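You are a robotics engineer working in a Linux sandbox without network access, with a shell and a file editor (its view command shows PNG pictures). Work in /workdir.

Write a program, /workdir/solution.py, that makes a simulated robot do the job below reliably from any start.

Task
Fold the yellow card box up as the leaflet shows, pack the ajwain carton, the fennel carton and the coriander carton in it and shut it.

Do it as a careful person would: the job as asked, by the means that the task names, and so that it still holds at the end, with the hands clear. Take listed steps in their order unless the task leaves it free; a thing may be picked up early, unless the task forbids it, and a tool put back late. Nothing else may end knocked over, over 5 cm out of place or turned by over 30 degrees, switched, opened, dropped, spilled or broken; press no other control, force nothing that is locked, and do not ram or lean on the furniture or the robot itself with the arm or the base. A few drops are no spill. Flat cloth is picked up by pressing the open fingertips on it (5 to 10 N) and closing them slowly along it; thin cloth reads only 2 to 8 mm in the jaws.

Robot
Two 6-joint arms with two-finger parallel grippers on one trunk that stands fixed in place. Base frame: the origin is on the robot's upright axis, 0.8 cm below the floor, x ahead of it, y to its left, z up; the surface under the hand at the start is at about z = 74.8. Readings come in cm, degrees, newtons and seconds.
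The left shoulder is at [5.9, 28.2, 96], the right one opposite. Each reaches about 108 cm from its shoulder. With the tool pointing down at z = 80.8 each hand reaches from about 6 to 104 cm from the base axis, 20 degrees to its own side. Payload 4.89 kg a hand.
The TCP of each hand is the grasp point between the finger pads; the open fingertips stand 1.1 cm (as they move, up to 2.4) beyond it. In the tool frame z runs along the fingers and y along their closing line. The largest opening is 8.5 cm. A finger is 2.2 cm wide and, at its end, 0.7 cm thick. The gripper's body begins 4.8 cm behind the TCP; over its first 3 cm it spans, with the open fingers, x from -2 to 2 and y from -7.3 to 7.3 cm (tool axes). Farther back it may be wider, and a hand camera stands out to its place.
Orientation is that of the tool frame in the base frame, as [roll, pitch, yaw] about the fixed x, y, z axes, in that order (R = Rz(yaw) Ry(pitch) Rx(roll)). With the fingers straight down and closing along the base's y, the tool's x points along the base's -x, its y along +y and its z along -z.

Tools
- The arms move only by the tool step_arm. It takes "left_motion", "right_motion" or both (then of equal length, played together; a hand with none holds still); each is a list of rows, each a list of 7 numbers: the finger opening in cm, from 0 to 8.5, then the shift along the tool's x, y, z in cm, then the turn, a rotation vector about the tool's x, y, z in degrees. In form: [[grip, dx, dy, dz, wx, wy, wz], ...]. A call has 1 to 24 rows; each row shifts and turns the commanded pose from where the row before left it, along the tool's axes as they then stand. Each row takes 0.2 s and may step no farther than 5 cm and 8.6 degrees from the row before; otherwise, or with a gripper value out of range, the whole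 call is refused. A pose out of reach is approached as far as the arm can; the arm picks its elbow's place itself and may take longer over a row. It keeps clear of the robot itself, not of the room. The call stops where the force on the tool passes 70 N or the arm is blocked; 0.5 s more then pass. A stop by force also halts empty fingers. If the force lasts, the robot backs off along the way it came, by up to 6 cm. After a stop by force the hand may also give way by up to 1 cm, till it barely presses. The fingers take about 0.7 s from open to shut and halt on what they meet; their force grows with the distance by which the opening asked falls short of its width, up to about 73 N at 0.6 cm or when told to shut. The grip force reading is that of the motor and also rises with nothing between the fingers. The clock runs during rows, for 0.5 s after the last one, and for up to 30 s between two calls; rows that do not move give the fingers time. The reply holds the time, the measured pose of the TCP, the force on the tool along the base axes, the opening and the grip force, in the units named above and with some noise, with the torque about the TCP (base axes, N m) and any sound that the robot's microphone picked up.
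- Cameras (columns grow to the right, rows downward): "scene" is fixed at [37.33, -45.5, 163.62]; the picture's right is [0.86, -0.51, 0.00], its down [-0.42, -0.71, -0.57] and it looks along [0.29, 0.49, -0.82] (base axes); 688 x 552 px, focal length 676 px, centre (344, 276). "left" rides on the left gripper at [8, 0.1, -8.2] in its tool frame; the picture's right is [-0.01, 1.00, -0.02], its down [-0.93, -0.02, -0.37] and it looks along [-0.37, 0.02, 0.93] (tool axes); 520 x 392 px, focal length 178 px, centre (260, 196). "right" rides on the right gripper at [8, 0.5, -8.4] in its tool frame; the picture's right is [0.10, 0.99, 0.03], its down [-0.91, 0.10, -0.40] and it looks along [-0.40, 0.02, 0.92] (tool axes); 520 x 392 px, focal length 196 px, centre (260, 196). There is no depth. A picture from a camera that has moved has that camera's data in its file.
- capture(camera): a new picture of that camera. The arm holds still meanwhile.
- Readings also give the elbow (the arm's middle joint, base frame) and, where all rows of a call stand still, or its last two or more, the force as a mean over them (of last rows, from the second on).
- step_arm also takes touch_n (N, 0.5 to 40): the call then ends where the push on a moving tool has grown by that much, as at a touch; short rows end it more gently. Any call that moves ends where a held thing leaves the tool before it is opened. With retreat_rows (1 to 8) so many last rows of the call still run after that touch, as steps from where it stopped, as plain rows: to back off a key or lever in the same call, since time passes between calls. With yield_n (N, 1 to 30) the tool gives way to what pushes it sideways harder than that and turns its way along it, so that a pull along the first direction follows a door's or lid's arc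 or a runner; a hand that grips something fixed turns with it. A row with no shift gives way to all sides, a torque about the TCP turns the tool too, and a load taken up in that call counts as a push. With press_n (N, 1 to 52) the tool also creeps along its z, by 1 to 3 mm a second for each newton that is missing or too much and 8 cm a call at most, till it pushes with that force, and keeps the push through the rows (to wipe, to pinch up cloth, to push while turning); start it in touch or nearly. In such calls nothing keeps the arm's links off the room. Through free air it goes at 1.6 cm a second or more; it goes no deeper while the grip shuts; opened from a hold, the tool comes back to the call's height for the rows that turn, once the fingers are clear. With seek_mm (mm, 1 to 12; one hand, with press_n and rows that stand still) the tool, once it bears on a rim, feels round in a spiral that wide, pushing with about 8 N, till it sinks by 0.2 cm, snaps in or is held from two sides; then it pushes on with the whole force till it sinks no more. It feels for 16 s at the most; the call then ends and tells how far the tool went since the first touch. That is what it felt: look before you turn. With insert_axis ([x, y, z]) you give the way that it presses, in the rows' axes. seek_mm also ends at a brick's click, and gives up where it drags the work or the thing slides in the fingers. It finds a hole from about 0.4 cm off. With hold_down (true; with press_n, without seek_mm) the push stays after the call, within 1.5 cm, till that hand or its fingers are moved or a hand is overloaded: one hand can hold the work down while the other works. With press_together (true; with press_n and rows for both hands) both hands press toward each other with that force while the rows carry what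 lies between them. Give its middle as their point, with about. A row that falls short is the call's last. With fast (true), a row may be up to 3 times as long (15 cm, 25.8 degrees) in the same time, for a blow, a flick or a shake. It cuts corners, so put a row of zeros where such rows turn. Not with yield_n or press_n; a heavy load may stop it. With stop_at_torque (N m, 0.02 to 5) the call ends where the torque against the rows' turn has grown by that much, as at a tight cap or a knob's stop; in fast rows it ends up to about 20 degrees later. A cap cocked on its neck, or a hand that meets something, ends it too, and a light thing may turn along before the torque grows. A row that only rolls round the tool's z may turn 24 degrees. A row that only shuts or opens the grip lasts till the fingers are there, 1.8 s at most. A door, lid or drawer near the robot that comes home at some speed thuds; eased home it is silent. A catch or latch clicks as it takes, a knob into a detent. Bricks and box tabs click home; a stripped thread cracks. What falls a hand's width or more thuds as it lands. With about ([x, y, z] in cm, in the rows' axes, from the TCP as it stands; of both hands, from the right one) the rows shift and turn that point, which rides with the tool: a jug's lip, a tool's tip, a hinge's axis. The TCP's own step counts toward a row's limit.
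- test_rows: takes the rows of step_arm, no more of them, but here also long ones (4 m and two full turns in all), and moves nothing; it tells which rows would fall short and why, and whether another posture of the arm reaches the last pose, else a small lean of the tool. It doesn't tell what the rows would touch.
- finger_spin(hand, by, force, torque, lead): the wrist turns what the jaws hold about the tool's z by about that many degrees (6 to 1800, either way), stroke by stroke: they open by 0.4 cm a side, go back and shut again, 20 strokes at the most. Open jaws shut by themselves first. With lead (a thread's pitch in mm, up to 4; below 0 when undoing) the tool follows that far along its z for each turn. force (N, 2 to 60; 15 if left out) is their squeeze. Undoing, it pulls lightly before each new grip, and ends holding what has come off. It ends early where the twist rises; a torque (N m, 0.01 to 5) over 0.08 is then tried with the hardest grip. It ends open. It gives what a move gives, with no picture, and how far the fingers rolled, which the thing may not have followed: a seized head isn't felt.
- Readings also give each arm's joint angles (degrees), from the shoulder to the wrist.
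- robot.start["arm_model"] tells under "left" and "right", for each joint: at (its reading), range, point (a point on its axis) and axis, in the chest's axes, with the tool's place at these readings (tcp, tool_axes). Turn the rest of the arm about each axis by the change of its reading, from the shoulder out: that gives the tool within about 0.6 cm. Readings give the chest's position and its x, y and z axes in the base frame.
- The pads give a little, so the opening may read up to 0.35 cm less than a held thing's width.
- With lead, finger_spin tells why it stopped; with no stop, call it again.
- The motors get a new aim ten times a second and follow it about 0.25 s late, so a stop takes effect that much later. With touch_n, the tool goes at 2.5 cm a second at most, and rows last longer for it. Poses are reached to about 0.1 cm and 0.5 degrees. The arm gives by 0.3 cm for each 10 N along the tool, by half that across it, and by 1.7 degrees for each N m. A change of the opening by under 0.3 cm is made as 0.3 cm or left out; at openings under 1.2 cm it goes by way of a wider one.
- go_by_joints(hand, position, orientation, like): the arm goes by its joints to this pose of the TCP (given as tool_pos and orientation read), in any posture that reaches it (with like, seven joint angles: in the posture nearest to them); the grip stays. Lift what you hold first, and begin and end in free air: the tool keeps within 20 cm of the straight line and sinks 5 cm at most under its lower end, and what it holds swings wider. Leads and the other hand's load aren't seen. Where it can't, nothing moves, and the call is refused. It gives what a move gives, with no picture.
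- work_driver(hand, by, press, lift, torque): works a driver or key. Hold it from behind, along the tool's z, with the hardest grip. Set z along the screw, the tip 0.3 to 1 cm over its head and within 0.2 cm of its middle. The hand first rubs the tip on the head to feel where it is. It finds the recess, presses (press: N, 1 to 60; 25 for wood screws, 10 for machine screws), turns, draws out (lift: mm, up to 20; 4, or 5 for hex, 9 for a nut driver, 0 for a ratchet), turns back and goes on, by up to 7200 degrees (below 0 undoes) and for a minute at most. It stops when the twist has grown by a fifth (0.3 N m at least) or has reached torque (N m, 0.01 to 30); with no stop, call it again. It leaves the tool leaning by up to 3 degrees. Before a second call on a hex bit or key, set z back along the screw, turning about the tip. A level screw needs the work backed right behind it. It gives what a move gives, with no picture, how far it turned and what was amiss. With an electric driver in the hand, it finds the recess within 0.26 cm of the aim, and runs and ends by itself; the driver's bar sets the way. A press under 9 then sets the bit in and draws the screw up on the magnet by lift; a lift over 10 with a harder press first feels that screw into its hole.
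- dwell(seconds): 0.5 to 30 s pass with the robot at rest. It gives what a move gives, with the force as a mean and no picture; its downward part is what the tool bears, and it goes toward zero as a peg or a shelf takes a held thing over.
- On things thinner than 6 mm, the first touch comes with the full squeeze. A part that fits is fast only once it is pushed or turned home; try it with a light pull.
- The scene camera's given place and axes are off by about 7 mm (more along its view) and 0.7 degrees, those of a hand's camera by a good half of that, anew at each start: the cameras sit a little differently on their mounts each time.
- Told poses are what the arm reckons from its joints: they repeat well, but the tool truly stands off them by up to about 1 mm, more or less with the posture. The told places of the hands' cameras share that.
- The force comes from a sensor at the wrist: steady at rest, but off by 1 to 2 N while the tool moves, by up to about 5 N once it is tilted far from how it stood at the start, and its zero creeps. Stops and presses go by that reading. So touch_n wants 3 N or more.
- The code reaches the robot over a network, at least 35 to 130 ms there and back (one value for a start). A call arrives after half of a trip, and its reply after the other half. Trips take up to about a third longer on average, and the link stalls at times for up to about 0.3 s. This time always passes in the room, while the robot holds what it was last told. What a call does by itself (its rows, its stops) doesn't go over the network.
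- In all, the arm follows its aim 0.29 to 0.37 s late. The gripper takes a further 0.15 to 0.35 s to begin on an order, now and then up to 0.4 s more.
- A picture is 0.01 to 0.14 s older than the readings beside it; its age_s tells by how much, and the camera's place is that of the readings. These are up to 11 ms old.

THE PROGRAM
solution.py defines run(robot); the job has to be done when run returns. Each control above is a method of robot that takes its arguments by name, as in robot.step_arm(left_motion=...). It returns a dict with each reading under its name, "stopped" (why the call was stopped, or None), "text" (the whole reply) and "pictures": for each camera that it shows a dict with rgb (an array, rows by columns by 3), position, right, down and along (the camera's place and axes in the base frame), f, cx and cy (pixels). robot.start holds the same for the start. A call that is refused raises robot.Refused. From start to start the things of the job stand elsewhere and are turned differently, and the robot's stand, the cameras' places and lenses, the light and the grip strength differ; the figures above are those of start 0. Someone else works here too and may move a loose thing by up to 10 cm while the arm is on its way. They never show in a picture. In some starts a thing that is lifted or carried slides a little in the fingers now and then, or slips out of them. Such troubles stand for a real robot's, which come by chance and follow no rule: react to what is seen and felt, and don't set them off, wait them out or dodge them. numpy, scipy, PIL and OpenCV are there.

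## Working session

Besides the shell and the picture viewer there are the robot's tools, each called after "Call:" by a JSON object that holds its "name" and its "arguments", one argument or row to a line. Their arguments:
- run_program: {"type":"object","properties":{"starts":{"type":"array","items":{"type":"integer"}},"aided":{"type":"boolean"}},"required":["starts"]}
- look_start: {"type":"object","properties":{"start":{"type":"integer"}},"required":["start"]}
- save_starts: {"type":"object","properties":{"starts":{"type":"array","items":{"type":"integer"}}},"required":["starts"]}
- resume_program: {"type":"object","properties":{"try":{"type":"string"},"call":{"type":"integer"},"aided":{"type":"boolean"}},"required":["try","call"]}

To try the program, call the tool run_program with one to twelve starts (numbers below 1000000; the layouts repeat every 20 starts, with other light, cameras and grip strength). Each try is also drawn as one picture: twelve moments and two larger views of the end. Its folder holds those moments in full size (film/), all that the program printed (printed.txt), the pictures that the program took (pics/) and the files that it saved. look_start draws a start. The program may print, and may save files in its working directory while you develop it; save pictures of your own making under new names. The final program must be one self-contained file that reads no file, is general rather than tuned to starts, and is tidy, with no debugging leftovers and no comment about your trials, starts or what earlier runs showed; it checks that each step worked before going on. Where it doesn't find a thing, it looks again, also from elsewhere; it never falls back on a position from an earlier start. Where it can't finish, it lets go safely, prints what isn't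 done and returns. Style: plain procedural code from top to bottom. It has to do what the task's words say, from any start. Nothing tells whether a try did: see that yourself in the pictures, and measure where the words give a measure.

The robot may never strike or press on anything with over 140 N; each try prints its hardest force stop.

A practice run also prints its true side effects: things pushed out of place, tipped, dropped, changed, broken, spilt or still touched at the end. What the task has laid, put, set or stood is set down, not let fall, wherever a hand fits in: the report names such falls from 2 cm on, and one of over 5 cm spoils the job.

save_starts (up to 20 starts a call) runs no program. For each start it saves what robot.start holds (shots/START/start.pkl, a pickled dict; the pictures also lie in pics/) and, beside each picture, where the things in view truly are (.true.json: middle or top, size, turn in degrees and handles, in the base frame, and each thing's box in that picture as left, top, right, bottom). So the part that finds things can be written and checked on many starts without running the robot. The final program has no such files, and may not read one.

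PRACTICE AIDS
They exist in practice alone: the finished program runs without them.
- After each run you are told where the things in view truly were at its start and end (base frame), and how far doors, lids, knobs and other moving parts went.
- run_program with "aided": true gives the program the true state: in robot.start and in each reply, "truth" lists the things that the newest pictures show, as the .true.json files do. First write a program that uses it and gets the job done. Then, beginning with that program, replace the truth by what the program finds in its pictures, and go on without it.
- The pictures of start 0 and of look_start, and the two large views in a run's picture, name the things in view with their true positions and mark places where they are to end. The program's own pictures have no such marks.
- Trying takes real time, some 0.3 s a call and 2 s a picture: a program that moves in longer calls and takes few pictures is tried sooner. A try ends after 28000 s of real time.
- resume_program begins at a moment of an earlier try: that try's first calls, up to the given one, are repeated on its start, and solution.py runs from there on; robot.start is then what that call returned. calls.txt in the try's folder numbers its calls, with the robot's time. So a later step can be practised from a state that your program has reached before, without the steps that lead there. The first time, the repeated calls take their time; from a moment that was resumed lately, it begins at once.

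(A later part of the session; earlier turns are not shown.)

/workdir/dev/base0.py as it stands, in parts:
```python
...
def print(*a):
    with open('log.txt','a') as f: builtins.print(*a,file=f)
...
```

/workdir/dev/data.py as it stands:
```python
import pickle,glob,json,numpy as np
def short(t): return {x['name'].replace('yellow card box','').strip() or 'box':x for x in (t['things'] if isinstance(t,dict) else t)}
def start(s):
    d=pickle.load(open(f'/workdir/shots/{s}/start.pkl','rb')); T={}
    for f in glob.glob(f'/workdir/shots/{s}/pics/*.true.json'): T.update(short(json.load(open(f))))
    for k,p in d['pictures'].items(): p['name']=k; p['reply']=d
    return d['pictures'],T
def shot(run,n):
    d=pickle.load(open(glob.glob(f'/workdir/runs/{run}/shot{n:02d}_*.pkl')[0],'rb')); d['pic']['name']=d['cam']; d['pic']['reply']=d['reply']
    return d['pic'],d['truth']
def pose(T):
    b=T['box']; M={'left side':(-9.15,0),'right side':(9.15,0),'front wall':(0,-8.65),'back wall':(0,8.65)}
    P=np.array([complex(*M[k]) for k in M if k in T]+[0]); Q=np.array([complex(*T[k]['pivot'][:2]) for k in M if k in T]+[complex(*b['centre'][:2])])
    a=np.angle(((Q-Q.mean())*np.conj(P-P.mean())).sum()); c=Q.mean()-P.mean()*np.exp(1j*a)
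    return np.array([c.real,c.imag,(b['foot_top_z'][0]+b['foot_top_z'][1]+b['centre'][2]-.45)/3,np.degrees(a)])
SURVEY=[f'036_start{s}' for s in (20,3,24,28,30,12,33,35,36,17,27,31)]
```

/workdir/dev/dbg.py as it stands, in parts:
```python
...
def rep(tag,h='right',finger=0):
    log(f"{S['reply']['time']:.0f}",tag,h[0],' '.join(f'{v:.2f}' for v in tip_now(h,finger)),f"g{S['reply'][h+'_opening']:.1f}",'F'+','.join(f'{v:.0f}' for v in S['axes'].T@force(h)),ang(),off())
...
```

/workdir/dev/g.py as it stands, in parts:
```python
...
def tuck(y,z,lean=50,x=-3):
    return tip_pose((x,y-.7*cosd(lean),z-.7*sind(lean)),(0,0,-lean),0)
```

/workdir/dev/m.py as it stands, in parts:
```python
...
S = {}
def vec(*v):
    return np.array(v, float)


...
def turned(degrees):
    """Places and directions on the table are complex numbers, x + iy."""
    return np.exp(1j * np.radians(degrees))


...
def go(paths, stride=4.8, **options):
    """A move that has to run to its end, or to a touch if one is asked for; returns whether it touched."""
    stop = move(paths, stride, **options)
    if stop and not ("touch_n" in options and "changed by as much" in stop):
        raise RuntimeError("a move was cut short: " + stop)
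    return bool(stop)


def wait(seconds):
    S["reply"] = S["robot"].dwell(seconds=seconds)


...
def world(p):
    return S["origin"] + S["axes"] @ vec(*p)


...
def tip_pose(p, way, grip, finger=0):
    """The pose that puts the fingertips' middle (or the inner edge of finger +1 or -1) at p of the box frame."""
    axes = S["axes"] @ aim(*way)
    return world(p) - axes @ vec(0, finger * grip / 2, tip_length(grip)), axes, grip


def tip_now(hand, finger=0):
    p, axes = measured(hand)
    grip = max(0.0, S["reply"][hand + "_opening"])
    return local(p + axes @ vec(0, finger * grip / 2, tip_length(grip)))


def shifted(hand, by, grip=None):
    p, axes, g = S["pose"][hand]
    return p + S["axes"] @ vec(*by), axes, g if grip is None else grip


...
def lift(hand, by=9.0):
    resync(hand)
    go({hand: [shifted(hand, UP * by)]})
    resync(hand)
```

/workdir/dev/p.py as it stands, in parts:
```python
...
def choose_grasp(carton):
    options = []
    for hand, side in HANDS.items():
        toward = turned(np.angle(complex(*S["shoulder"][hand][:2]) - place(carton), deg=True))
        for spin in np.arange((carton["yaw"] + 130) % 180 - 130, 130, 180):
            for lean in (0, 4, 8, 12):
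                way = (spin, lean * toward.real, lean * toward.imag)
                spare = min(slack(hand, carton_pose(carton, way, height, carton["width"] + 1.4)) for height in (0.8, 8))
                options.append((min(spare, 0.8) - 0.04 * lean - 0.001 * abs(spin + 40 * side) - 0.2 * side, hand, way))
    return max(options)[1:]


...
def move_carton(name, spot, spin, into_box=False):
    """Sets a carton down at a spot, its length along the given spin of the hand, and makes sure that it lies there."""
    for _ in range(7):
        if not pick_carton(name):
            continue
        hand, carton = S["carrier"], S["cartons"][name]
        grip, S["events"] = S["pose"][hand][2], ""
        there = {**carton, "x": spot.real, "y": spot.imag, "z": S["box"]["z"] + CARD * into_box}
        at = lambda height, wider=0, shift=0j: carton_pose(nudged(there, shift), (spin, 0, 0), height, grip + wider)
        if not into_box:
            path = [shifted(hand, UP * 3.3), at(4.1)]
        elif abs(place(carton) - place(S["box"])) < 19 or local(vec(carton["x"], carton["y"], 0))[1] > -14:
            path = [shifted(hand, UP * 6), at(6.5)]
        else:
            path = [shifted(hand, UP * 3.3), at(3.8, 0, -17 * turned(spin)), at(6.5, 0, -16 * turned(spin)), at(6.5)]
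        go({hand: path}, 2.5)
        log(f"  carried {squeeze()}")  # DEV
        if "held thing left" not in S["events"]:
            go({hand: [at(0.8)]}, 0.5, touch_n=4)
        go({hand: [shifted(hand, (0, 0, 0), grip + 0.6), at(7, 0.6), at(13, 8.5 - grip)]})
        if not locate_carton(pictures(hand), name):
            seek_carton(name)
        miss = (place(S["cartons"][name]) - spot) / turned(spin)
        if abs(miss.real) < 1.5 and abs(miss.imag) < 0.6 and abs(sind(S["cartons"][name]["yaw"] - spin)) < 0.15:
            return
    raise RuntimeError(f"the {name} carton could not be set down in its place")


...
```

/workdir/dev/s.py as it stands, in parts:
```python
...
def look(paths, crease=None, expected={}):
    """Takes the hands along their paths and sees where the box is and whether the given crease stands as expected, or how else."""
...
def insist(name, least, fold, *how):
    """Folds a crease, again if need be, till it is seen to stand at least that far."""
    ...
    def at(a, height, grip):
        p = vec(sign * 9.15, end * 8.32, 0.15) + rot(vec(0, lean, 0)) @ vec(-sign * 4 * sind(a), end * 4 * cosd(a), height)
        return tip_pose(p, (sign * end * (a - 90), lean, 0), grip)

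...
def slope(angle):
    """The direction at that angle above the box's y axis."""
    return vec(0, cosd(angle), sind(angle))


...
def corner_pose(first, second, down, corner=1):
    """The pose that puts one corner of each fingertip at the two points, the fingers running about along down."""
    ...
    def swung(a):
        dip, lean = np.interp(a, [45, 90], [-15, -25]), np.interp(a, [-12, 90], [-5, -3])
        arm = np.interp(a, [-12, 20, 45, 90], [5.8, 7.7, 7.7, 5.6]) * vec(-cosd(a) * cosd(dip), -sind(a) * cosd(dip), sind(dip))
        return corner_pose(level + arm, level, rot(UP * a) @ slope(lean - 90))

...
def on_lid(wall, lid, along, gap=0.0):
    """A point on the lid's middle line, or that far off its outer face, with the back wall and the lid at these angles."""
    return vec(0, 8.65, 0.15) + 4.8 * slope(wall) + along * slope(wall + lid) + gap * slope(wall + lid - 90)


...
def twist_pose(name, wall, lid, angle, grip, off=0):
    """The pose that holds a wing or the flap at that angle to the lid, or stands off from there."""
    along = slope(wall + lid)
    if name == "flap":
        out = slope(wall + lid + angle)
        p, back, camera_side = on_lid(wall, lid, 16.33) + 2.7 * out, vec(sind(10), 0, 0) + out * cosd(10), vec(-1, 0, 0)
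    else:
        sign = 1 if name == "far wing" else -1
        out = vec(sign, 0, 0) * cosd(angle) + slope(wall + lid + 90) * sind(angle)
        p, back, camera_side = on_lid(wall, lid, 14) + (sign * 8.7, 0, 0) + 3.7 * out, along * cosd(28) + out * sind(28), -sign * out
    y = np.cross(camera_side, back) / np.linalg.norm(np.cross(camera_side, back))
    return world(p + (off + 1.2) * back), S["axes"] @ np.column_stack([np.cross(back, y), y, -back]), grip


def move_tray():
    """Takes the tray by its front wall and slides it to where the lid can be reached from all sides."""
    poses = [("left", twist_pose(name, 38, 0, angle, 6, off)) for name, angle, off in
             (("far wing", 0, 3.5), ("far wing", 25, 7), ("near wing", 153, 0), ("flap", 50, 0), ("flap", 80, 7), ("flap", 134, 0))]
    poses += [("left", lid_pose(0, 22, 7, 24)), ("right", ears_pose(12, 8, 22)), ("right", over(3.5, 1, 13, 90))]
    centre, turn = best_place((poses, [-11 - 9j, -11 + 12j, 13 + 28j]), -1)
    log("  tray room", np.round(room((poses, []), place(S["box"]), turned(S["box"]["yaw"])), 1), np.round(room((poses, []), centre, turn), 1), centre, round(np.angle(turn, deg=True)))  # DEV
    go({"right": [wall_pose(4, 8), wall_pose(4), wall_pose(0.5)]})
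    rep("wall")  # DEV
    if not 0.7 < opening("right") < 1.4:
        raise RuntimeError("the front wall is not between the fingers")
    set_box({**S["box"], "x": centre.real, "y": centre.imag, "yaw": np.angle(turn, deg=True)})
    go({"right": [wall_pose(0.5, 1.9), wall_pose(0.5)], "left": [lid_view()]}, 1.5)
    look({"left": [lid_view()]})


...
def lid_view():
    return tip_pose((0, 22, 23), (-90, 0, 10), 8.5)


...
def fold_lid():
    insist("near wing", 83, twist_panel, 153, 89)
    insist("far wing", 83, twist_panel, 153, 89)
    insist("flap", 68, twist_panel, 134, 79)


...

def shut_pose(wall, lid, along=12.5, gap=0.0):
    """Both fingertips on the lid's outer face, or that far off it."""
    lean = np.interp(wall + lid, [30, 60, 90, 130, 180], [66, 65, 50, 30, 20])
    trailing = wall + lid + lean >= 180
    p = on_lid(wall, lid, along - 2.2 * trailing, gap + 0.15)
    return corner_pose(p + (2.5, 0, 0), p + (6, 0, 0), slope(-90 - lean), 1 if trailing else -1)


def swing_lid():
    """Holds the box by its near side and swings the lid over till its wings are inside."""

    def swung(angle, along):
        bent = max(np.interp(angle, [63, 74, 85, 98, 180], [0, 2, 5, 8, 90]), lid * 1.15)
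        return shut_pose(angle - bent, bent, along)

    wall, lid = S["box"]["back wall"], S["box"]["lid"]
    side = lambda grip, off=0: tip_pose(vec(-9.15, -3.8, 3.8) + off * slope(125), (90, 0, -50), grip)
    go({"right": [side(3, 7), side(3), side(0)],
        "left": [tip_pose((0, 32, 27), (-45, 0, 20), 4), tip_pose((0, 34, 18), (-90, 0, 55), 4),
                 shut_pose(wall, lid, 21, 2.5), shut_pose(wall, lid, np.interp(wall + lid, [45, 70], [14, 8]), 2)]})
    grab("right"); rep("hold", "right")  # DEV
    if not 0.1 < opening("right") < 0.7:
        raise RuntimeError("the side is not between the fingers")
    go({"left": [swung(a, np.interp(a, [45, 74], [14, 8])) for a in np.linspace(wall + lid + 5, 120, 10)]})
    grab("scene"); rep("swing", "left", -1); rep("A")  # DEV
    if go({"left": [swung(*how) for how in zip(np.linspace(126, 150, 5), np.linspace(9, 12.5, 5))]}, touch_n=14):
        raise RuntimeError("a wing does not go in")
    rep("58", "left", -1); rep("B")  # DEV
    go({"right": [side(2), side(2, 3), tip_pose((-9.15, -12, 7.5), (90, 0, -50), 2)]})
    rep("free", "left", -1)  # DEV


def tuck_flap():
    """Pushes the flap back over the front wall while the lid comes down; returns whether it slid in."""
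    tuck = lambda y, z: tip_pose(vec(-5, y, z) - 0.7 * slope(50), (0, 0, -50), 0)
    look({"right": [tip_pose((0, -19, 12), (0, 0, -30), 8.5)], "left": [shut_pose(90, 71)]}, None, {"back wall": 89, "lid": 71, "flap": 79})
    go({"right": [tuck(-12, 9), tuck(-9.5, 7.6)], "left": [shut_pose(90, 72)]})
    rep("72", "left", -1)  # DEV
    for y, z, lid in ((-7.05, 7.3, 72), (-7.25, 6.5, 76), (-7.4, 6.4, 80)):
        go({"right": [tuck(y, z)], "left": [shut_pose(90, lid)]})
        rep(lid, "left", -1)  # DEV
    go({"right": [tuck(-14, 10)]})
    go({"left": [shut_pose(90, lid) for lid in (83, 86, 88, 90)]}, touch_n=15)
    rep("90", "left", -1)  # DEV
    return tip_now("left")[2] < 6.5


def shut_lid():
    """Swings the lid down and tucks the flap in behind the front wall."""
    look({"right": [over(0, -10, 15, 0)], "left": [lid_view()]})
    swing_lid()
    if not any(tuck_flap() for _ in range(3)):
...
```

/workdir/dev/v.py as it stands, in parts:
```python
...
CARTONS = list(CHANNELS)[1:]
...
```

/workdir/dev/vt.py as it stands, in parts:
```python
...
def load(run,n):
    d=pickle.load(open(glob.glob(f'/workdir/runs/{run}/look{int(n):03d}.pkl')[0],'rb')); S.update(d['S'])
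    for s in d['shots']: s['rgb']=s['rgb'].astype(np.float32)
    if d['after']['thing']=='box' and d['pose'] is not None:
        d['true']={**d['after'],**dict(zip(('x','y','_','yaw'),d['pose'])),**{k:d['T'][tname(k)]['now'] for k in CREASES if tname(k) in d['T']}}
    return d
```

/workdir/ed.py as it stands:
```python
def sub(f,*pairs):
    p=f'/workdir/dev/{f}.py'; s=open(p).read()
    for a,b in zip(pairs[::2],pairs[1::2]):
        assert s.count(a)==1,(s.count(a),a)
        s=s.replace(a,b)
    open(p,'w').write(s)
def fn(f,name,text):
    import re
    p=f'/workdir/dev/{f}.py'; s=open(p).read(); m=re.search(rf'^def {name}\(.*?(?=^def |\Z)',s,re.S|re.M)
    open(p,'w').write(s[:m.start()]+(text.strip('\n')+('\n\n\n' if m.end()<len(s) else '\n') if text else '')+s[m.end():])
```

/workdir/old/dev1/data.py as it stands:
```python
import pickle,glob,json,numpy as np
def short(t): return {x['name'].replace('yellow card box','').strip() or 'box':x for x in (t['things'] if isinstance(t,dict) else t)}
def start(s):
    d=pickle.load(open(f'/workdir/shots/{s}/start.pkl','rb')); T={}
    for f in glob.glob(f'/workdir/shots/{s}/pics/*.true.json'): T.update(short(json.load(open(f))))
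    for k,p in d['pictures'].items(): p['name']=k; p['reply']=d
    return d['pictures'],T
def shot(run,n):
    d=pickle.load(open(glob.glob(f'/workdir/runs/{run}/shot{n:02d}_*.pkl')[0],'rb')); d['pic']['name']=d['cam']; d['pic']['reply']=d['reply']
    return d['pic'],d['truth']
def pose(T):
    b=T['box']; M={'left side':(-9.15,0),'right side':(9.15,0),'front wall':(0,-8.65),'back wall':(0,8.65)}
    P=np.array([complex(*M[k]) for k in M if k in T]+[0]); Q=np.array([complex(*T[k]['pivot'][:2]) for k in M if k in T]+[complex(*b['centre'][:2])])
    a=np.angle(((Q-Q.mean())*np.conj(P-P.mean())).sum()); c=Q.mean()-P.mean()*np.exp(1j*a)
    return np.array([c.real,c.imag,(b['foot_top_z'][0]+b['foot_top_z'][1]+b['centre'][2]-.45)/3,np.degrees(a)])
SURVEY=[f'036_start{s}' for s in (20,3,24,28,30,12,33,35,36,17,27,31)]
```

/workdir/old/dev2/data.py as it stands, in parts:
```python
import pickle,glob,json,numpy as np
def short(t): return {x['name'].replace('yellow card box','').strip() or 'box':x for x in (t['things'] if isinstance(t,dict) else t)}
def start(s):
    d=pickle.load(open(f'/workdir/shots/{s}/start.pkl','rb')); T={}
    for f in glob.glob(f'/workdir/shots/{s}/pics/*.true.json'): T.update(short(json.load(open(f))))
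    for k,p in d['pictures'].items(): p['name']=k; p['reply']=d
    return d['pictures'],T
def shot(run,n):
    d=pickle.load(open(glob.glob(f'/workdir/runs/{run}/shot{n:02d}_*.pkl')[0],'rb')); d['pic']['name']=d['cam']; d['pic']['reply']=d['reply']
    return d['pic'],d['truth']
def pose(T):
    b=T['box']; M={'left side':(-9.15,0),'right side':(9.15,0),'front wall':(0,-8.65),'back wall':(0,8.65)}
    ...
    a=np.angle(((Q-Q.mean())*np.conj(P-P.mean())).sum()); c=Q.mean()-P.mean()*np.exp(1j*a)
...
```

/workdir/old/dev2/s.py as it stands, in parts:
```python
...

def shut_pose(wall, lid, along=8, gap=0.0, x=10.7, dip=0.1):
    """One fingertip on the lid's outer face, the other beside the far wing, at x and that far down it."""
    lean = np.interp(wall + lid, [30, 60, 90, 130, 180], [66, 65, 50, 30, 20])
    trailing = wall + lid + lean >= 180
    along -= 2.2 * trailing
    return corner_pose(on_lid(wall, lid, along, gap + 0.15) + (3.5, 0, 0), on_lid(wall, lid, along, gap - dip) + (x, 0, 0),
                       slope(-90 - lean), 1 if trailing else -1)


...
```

```bash
cd /workdir && cat > /tmp/a.py <<'E'
exec(open('/workdir/dev/vt.py').read())
for run,ns in (('048_start3',(3,5,7,9,10,11)),('049_start3',(1,2)),('039_start3',(37,39,41,42)),('039_start0',(26,28,30,31)),('039_start6',(31,33,35,36))):
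    for n in ns:
        d=load(run,n); T=d['T']; b=T['box']; p=d['pose'] if d['pose'] is not None else [*b['centre'],b['yaw']]
        print(run,n,np.round(p,1),[ (k[:3],np.round((complex(*T[k]['centre'][:2])-complex(*p[:2]))/turned(p[3]),1),T[k]['size']) for k in T if 'carton' in k and abs(complex(*T[k]['centre'][:2])-complex(*p[:2]))<10])
E
python3 /tmp/a.py; ./lk 49 3:1 3:2
```

```text
048_start3 3 [73.5  6.8 74.7 12.4] []
048_start3 5 [73.6  6.8 74.7 12.3] [('ajw', np.complex128(3.3+0.8j), [9.5, 4.0, 2.4])]
048_start3 7 [73.6  6.9 74.7 12.3] [('ajw', np.complex128(3.3+0.8j), [9.5, 4.0, 2.4]), ('fen', np.complex128(-3.3+0.9j), [9.5, 4.0, 2.4])]
048_start3 9 [74.3  7.  74.7 13. ] [('ajw', np.complex128(5.4+0.7j), [9.5, 4.0, 2.4]), ('fen', np.complex128(-6.9+0.9j), [9.5, 4.0, 2.4]), ('cor', np.complex128(-0.8+1j), [9.5, 4.0, 2.4])]
048_start3 10 [74.3  7.  74.7 12.9] [('ajw', np.complex128(5.4+0.8j), [9.5, 4.0, 2.4]), ('fen', np.complex128(-6.9+0.9j), [9.5, 4.0, 2.4]), ('cor', np.complex128(-0.8+1j), [9.5, 4.0, 2.4])]
048_start3 11 [75.3  2.4 74.7 12.7] [('ajw', np.complex128(5.4+0.9j), [9.5, 4.0, 2.4]), ('fen', np.complex128(-6.9+0.9j), [9.5, 4.0, 2.4]), ('cor', np.complex128(-0.8+1j), [9.5, 4.0, 2.4])]
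049_start3 1 [74.3  7.  74.7 12.9] [('ajw', np.complex128(5.4+0.8j), [9.5, 4.0, 2.4]), ('fen', np.complex128(-6.9+0.9j), [9.5, 4.0, 2.4]), ('cor', np.complex128(-0.8+1j), [9.5, 4.0, 2.4])]
049_start3 2 [74.4  6.5 74.7 12. ] [('ajw', np.complex128(5.4+0.9j), [9.5, 4.0, 2.4]), ('fen', np.complex128(-6.9+0.9j), [9.5, 4.0, 2.4]), ('cor', np.complex128(-0.8+1.1j), [9.5, 4.0, 2.4])]
039_start3 37 [73.8  6.9 74.7 12.9] [('ajw', np.complex128(3.3+0.6j), [9.5, 4.0, 2.4])]
039_start3 39 [73.8  6.9 74.7 12.9] [('ajw', np.complex128(3.3+0.6j), [9.5, 4.0, 2.4]), ('fen', np.complex128(-3.3+0.7j), [9.5, 4.0, 2.4])]
039_start3 41 [74.2  6.9 74.7 13.5] [('ajw', np.complex128(5.6+0.5j), [9.5, 4.0, 2.4]), ('fen', np.complex128(-6.6+0.7j), [9.5, 4.0, 2.4]), ('cor', np.complex128(-0.4+0.8j), [9.5, 4.0, 2.4])]
039_start3 42 [74.2  6.9 74.7 13.5] [('ajw', np.complex128(5.6+0.5j), [9.5, 4.0, 2.4]), ('fen', np.complex128(-6.6+0.7j), [9.5, 4.0, 2.4]), ('cor', np.complex128(-0.4+0.8j), [9.5, 4.0, 2.4])]
039_start0 26 [67.2 12.7 74.8  5.5] [('ajw', np.complex128(3.3+0.7j), [8.9, 3.8, 2.2])]
039_start0 28 [67.2 12.7 74.8  5.5] [('ajw', np.complex128(3.3+0.7j), [8.9, 3.8, 2.2]), ('fen', np.complex128(-3.1+0.6j), [8.9, 3.8, 2.2])]
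039_start0 30 [67.3 12.7 74.8  5.3] [('ajw', np.complex128(5.9+0.7j), [8.9, 3.8, 2.2]), ('fen', np.complex128(-6+0.7j), [8.9, 3.8, 2.2]), ('cor', np.complex128(-0+0.7j), [8.9, 3.8, 2.2])]
039_start0 31 [67.3 12.7 74.8  5.3] [('ajw', np.complex128(5.9+0.7j), [8.9, 3.8, 2.2]), ('fen', np.complex128(-6+0.7j), [8.9, 3.8, 2.2]), ('cor', np.complex128(-0+0.8j), [8.9, 3.8, 2.2])]
039_start6 31 [65.3  7.  74.6  6.3] [('ajw', np.complex128(3.6+0.6j), [9.4, 3.9, 2.2])]
039_start6 33 [65.3  7.  74.6  6.3] [('ajw', np.complex128(3.6+0.6j), [9.4, 3.9, 2.2]), ('fen', np.complex128(-3.2+0.6j), [9.4, 3.9, 2.2])]
039_start6 35 [65.3  7.  74.6  6. ] [('ajw', np.complex128(6.2+0.6j), [9.4, 3.9, 2.2]), ('fen', np.complex128(-6.1+0.6j), [9.4, 3.9, 2.2]), ('cor', np.complex128(0.1+0.5j), [9.4, 3.9, 2.2])]
039_start6 36 [65.3  7.  74.6  6. ] [('ajw', np.complex128(6.2+0.6j), [9.4, 3.9, 2.2]), ('fen', np.complex128(-6.1+0.6j), [9.4, 3.9, 2.2]), ('cor', np.complex128(0.1+0.5j), [9.4, 3.9, 2.2])]
```

View /workdir/v/a.png

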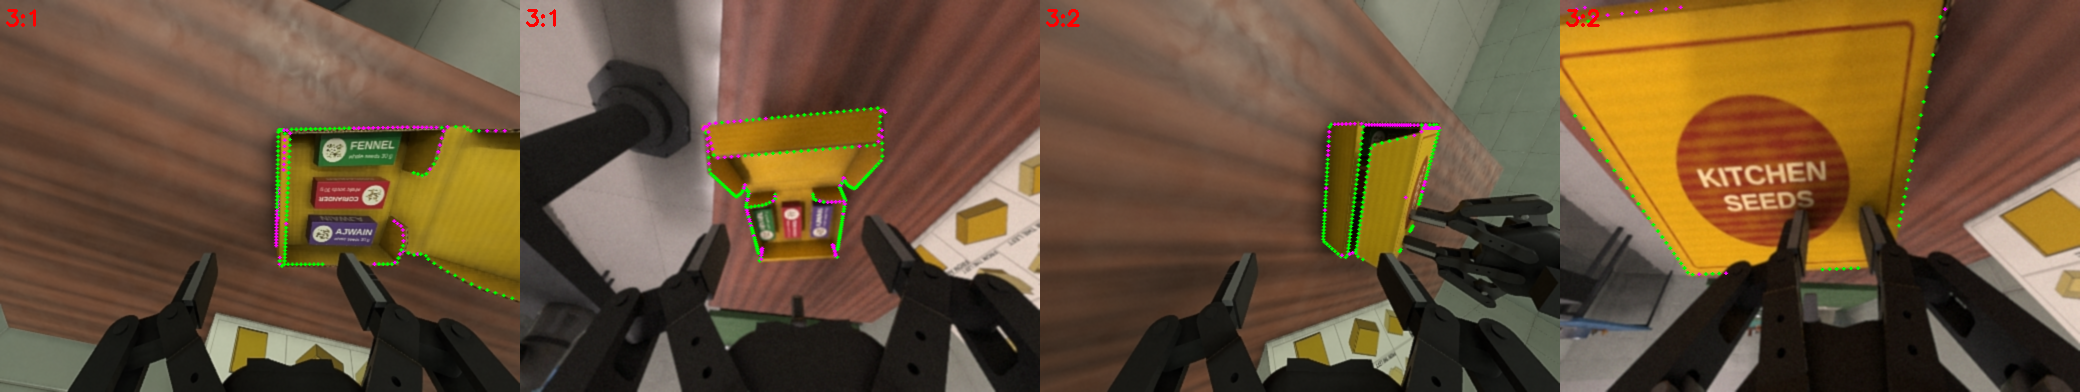

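```bash
cd /workdir
python3 - <<'E'
from ed import *
sub('s','corner_pose(p + (2.5, 0, 0), p + (6, 0, 0)','corner_pose(p - (3, 0, 0), p + (3, 0, 0)','along=12.5, gap','along=8, gap',
'''[swung(*how) for how in zip(np.linspace(126, 150, 5), np.linspace(9, 12.5, 5))]''','''[swung(a) for a in range(126, 151, 6)]''',
'''    def swung(angle, along):''','''    def swung(angle, along=8):''','vec(-5, y, z) - 0.7','vec(0, y, z) - 0.7',
'"left": [shut_pose(90, 71)]}, None, {"back wall": 89, "lid": 71,','"left": [shut_pose(90, 70)]}, None, {"back wall": 89, "lid": 70,',
'''    go({"right": [tuck(-12, 9), tuck(-9.5, 7.6)], "left": [shut_pose(90, 72)]})''','''    go({"right": [tuck(-12, 9), tuck(-9.5, 7.8)], "left": [shut_pose(90, 71)]})''','(-7.05, 7.3, 72)','(-6.95, 7.5, 72)',
'tip_now("left")[2] < 6.5','tip_now("left")[2] < 6.2')
fn('s','pack','''
def part_cartons(width):
    """Opens the fingers between two cartons in the box, while the other hand steadies the box by a wing."""
    between = lambda z, grip: tip_pose((0, 0.9, z), (90, 0, 0), grip)
    wing = lambda z, grip: tip_pose(on_lid(S["box"]["back wall"], S["box"]["lid"], 10, -2.4) + (-8.7, 0, z), (-90, 0, 10), grip)
    look({"left": [lid_view()], "right": [between(13, 0)]})
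    go({"left": [wing(8, 4), wing(0, 4), wing(0, 0)], "right": [between(3.5, 0)]})
    rep("wing", "left")  # DEV
    if not go({"right": [between(1.2, 0)]}, 0.5, touch_n=4):
        go({"right": [between(1.2, grip) for grip in (width / 2, width, width + 0.8)]})
    go({"right": [shifted("right", (0, 0, 0), 3), between(10, 3)], "left": [wing(0, 3), wing(8, 3), lid_view()]})


def pack():
    """Sets the first two cartons side by side, parts them and sets the third between them."""
    for name, sign in zip(CARTONS, (1, -1, 0)):
        width = S["cartons"][name]["width"]
        if not sign:
            part_cartons(S["felt"])
        move_carton(name, complex(*world((sign * (width / 2 + 1.25), 0.9, 0))[:2]), S["box"]["yaw"] + 90, True)
''')
E
./mk 9 048_start3 8; python3 - <<'E'
import json,glob
for f in sorted(glob.glob('/workdir/shots/*/pics/000_scene.true.json')):
    d=json.load(open(f)); t=d['things'] if isinstance(d,dict) else d
    print([x['size'] for x in t if 'carton' in x['name']][:1],end='')
E
```

```text
['241 459.0 s dwell']
[[8.9, 3.8, 2.2]][[9.7, 4.1, 2.0]][[9.6, 4.1, 2.1]][[9.1, 3.8, 2.3]][[10.3, 4.3, 2.1]][[9.7, 4.1, 2.3]][[9.5, 4.0, 2.2]][[9.4, 3.9, 2.2]][[9.1, 3.8, 2.1]][[9.3, 3.9, 2.2]][[9.6, 4.1, 2.0]][[9.7, 4.1, 2.2]][[9.8, 4.1, 2.3]][[8.9, 3.8, 2.2]][[9.7, 4.1, 2.0]][[9.8, 4.1, 2.3]][[9.5, 4.0, 2.4]][[9.1, 3.8, 2.3]][[10.1, 4.2, 2.2]][[9.4, 3.9, 2.2]][[10.2, 4.3, 2.1]][[8.9, 3.7, 2.4]][[10.0, 4.2, 2.1]][[9.5, 4.0, 2.4]][[9.6, 4.1, 2.1]][[9.1, 3.8, 2.3]][[10.3, 4.3, 2.1]][[9.7, 4.1, 2.3]][[9.5, 4.0, 2.2]][[9.4, 3.9, 2.2]][[9.1, 3.8, 2.1]][[9.3, 3.9, 2.2]][[9.6, 4.1, 2.0]][[9.7, 4.1, 2.2]][[9.1, 3.8, 2.3]][[10.1, 4.2, 2.2]][[9.4, 3.9, 2.2]][[10.2, 4.3, 2.1]][[8.9, 3.7, 2.4]][[10.0, 4.2, 2.1]]
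```

```bash
cd /workdir && python3 - <<'E'
from ed import *
import re
sub('s','[between(1.2, 0)]','[between(1.3, 0)]','[between(1.2, grip) for grip in (width / 2, width, width + 0.8)]','[between(1.3, grip) for grip in (width / 2, width - 0.6, width + 0.55)]')
p='/workdir/dev/p.py'; s=open(p).read(); s=s.replace('at(0.8','at(0.95').replace('in (0.8, 8))','in (0.95, 8))').replace('grip + 0.6), at(7, 0.6)','grip + 0.55), at(7, 0.55)').replace('at(4.1)','at(4.2)').replace('at(3.8, 0','at(4, 0').replace('at(6.5','at(6.7'); open(p,'w').write(s)
E
./mk 9 048_start3 8
```

```text
['241 459.0 s dwell']
```

Call:
{"name": "resume_program", "arguments": {
  "try": "048_start3",
  "call": 241,
  "aided": true
}}

```text
start 3: the program ran to its end; ended at 607 s after 79 calls; force stops 0; side effects: none; picture: runs/050_start3/film.png
truly, at the start (base frame, cm): yellow card box middle [75.7, 17.5, 74.8], turned 4.0 degrees; ajwain carton middle [57.1, -14.6, 75.8], turned 77.0 degrees; yellow card box inside top [75.7, 17.6, 75.0], turned 4.0 degrees; fennel carton middle [68.4, -11.8, 75.8], turned -6.0 degrees; coriander carton middle [90.4, -15.9, 75.8], turned -146.0 degrees; yellow card box left back ear middle [63.5, 27.8, 74.8], turned to 0.0 degrees (shut 90.0, open 0.0); yellow card box left side middle [64.2, 16.8, 74.8], turned to 0.0 degrees (shut 90.0, open 0.0); yellow card box left front ear middle [64.9, 5.5, 74.8], turned to -0.0 degrees (shut 90.0, open 0.0); yellow card box left lid wing middle [63.8, 38.7, 74.8], turned to 0.0 degrees (shut 90.0, open 0.0); yellow card box inner wall middle [76.8, 1.0, 74.8], turned to 0.0 degrees (shut 90.0, open 0.0); yellow card box back wall middle [75.0, 28.5, 74.8], turned to -0.0 degrees (shut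 90.0, open 0.0); yellow card box wall top middle [76.6, 3.7, 74.8], turned to -0.0 degrees (shut 90.0, open 0.0); yellow card box front wall middle [76.4, 6.4, 74.8], turned to -0.0 degrees (shut 90.0, open 0.0); yellow card box lid middle [74.4, 39.1, 74.8], turned to 0.0 degrees (shut 90.0, open 0.0)
truly, at the end (base frame, cm): yellow card box middle [73.9, 6.1, 74.8], turned 11.0 degrees; ajwain carton middle [79.1, 8.0, 76.1], turned 100.0 degrees; yellow card box inside top [73.8, 6.2, 75.0], turned 11.0 degrees; fennel carton middle [68.1, 5.7, 76.1], turned 102.0 degrees; coriander carton middle [73.5, 7.0, 76.1], turned -79.0 degrees; yellow card box lid middle [72.0, 15.3, 86.4], turned to 54.7 degrees (shut 90.0, open 0.0); yellow card box wall top middle [75.5, -2.1, 79.6], turned to 91.7 degrees (shut 90.0, open 0.0); yellow card box lid flap middle [72.8, 11.2, 94.1], turned to 79.1 degrees (shut 90.0, open 0.0); yellow card box right lid wing middle [80.9, 15.2, 86.2], turned to 89.6 degrees (shut 90.0, open 0.0); yellow card box front wall middle [75.6, -2.4, 77.2], turned to 89.4 degrees (shut 90.0, open 0.0); yellow card box left lid wing middle [63.8, 11.8, 86.2], turned to 89.2 degrees (shut 90.0, open 0.0); yellow card box back wall middle [71.9, 16.0, 76.7], turned to 51.2 degrees (shut 90.0, open 0.0); yellow card box right back ear middle [78.5, 15.6, 77.2], turned to 86.8 degrees (shut 90.0, open 0.0); yellow card box left side middle [64.9, 4.3, 77.2], turned to 89.9 degrees (shut 90.0, open 0.0); yellow card box right side middle [82.9, 7.9, 77.2], turned to 89.6 degrees (shut 90.0, open 0.0); yellow card box left back ear middle [65.9, 13.1, 77.2], turned to 87.0 degrees (shut 90.0, open 0.0)
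truly, parts that move: yellow card box left back ear turns from 90 (shut) to 0 (open) degrees: 0 at the start, 0 to 90 on the way, 87 at the end; yellow card box left side turns from 90 (shut) to 0 (open) degrees: 0 at the start, 0 to 90.4 on the way, 89.9 at the end; yellow card box left front ear turns from 90 (shut) to 0 (open) degrees: -0 at the start, -0 to -0 on the way, -0 at the end; yellow card box left lid wing turns from 90 (shut) to 0 (open) degrees: 0 at the start, -0.3 to 150.9 on the way, 89.2 at the end; yellow card box inner wall turns from 90 (shut) to 0 (open) degrees: 0 at the start, 0 to 87.4 on the way, 87.4 at the end; yellow card box back wall turns from 90 (shut) to 0 (open) degrees: -0 at the start, -0 to 90.5 on the way, 51.2 at the end; yellow card box wall top turns from 90 (shut) to 0 (open) degrees: -0 at the start, -0 to 91.7 on the way, 91.7 at the end; yellow card box front wall turns from 90 (shut) to 0 (open) degrees: -0 at the start, -0 to 89.4 on the way, 89.4 at the end
```

```bash
cd /workdir && ./lg
```

```text
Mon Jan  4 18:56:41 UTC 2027
/workdir/runs/050_start3
== 8 pack the cartons t=459.0
464 look1 ajwain a0.92 at 72.1,-34.0,-7 w4.10 err 0.1 0.0 -0 w4.0 tilt0
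  near ajwain 0.84
  grip 3.98 0.0
  grip 3.94 1.9
  carried 2.2
485 look2 ajwain a0.94 at 76.5,8.5,-78 w4.11 err -0.1 0.2 -0 w4.0 tilt0
490 look3 fennel a0.94 at 59.1,-34.0,-7 w4.03 err 0.1 0.1 0 w4.0 tilt0
  near fennel 0.8
  grip 3.98 0.2
  grip 3.94 0.4
  grip 3.90 2.5
  carried 2.5
512 look4 fennel a0.92 at 70.1,7.1,-78 w3.98 err -0.1 0.2 0 w4.0 tilt0
516 look5 box a0.67 at 73.5,6.9,12 err -0.1 0.1 -0.0 -0.2
518 wing l -8.68 19.33 10.71 g0.3 F-1,-0,1 fw=89 wt=92 iw=87 bw=36 f=79 fs=90 fbe=85 ns=90 nbe=86 nW=90 | 0.1 -0.1 0.2
528 look6 coriander a0.92 at 90.5,-15.8,-146 w4.04 err 0.1 0.1 -0 w4.0 tilt0
  near coriander 0.94
  grip 3.98 0.0
  grip 3.94 1.6
  carried 2.0
547 look7 coriander a0.90 at 73.2,7.9,-78 w4.08 err -0.1 0.1 -0 w4.0 tilt0
== 9 shut the lid t=547.3
552 look8 box a0.66 at 73.5,6.9,12 err -0.1 0.0 -0.0 -0.2
556 hold r -9.15 -3.72 3.73 g0.3 F-1,-0,0 fW=90 | -0.0 -0.1 0.0
559 swing l -3.02 5.74 11.36 g6.0 F-1,3,1 bw=90 l=28 fbe=90 nbe=90 | 0.1 -0.2 -0.3
559 A r -9.16 -3.80 3.70 g0.3 F-2,-2,-0  | 0.1 -0.2 -0.3
561 58 l -3.07 2.82 8.71 g6.0 F-1,1,2 l=58 | 0.1 -0.2 -0.4
561 B r -9.12 -3.74 3.72 g0.3 F-1,-1,1  | 0.1 -0.2 -0.4
563 free l -3.08 2.82 8.71 g6.0 F-1,1,2  | 0.1 -0.3 -0.4
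567 look9 box a0.70 at 73.7,6.5,12 err 0.0 -0.1 -0.0 0.1 bw91/90 l67/67 f80/79
569 72 l -3.03 2.22 7.55 g6.0 F-1,0,2 l=68 | 0.1 -0.4 -0.5
570 72 l -3.01 2.18 7.54 g6.0 F-1,2,3 f=111 | 0.2 -0.4 -0.2
571 76 l -3.03 2.04 7.15 g6.0 F-1,1,4 l=73 f=107 | 0.1 -0.3 -0.4
572 80 l -3.02 1.99 6.79 g6.0 F-2,2,5 l=76 | 0.1 -0.3 -0.4
574 90 l -3.05 1.80 5.54 g6.0 F-1,1,2 l=91 f=89 | 0.1 -0.4 -0.4
  scan lid 96:24 20:55
585 look10 box a0.61 at 73.7,6.0,12 err -0.2 -0.1 -0.0 0.6 l20/55
  CHEAT back wall 51.2
  CHEAT lid 54.7
607 later r 0.04 -13.44 13.89 g8.5 F-1,0,0 bw=51 l=55 f=79 fbe=87 nbe=87 | 0.2 0.0 -0.6
== done t=607.4
fw=89 wt=92 bw=51 l=55 f=79 fs=90 fbe=87 fW=90 ns=90 nbe=87 nW=89
```

```bash
cd /workdir
python3 - <<'E'
from ed import *
sub('s','insist("flap", 68, twist_panel, 134, 79)','insist("flap", 35, twist_panel, 108, 54)','''    if name == "flap":
        lift("right")
        go({"right": [tip_pose((0, -22, 14), (90, 0, -35), 5)]})''','''    if name == "flap":
        lift("right")
        go({"right": [tip_pose((0, -16, 14), (90, 0, -35), 5)]})''','    wait(7)\n','    wait(0.5 if name == "flap" else 7)\n','range(126, 151, 6)','range(126, 145, 6)',
'''("flap", 50, 0), ("flap", 80, 7), ("flap", 134, 0))''','''("flap", 54, 8), ("flap", 108, 0))''')
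fn('s','tuck_flap','''
def tuck_flap():
    """Pushes the flap back over the front wall while the lid comes down; returns whether it slid in."""

    def on_flap(lid, flap, down=2.6):
        return tip_pose(on_lid(90, lid, 16.33) + down * slope(90 + lid + flap) - 0.7 * slope(50) - (0, 0.15, 0), (0, 0, -50), 0)

    look({"right": [tip_pose((0, -20, 12), (0, 0, -30), 8.5)], "left": [shut_pose(90, 68)]}, None, {"back wall": 89, "lid": 67, "flap": S["box"]["flap"]})
    lid, flap = S["box"]["lid"] + S["box"]["back wall"] - 90, S["box"]["flap"]
    go({"right": [on_flap(lid, flap - 35, 5)] + [on_flap(lid, a) for a in np.linspace(flap - 35, 182 - lid, 8)]})
    rep("pushed", "left", -1)  # DEV
    for lower, down in ((73, 2.6), (77, 2.2), (80, 1.5)):
        go({"right": [on_flap(lower, 182 - lower, down)], "left": [shut_pose(90, lower + 68 - lid)]})
        rep(lower, "left", -1)  # DEV
    go({"right": [shifted("right", (0, -7, 4))]})
    go({"left": [shut_pose(90, lower) for lower in (83, 86, 88, 90)]}, touch_n=20)
    rep("90", "left", -1)  # DEV
    return tip_now("left")[2] < 6.2
''')
E
./mk
```

```text
(no output)
```

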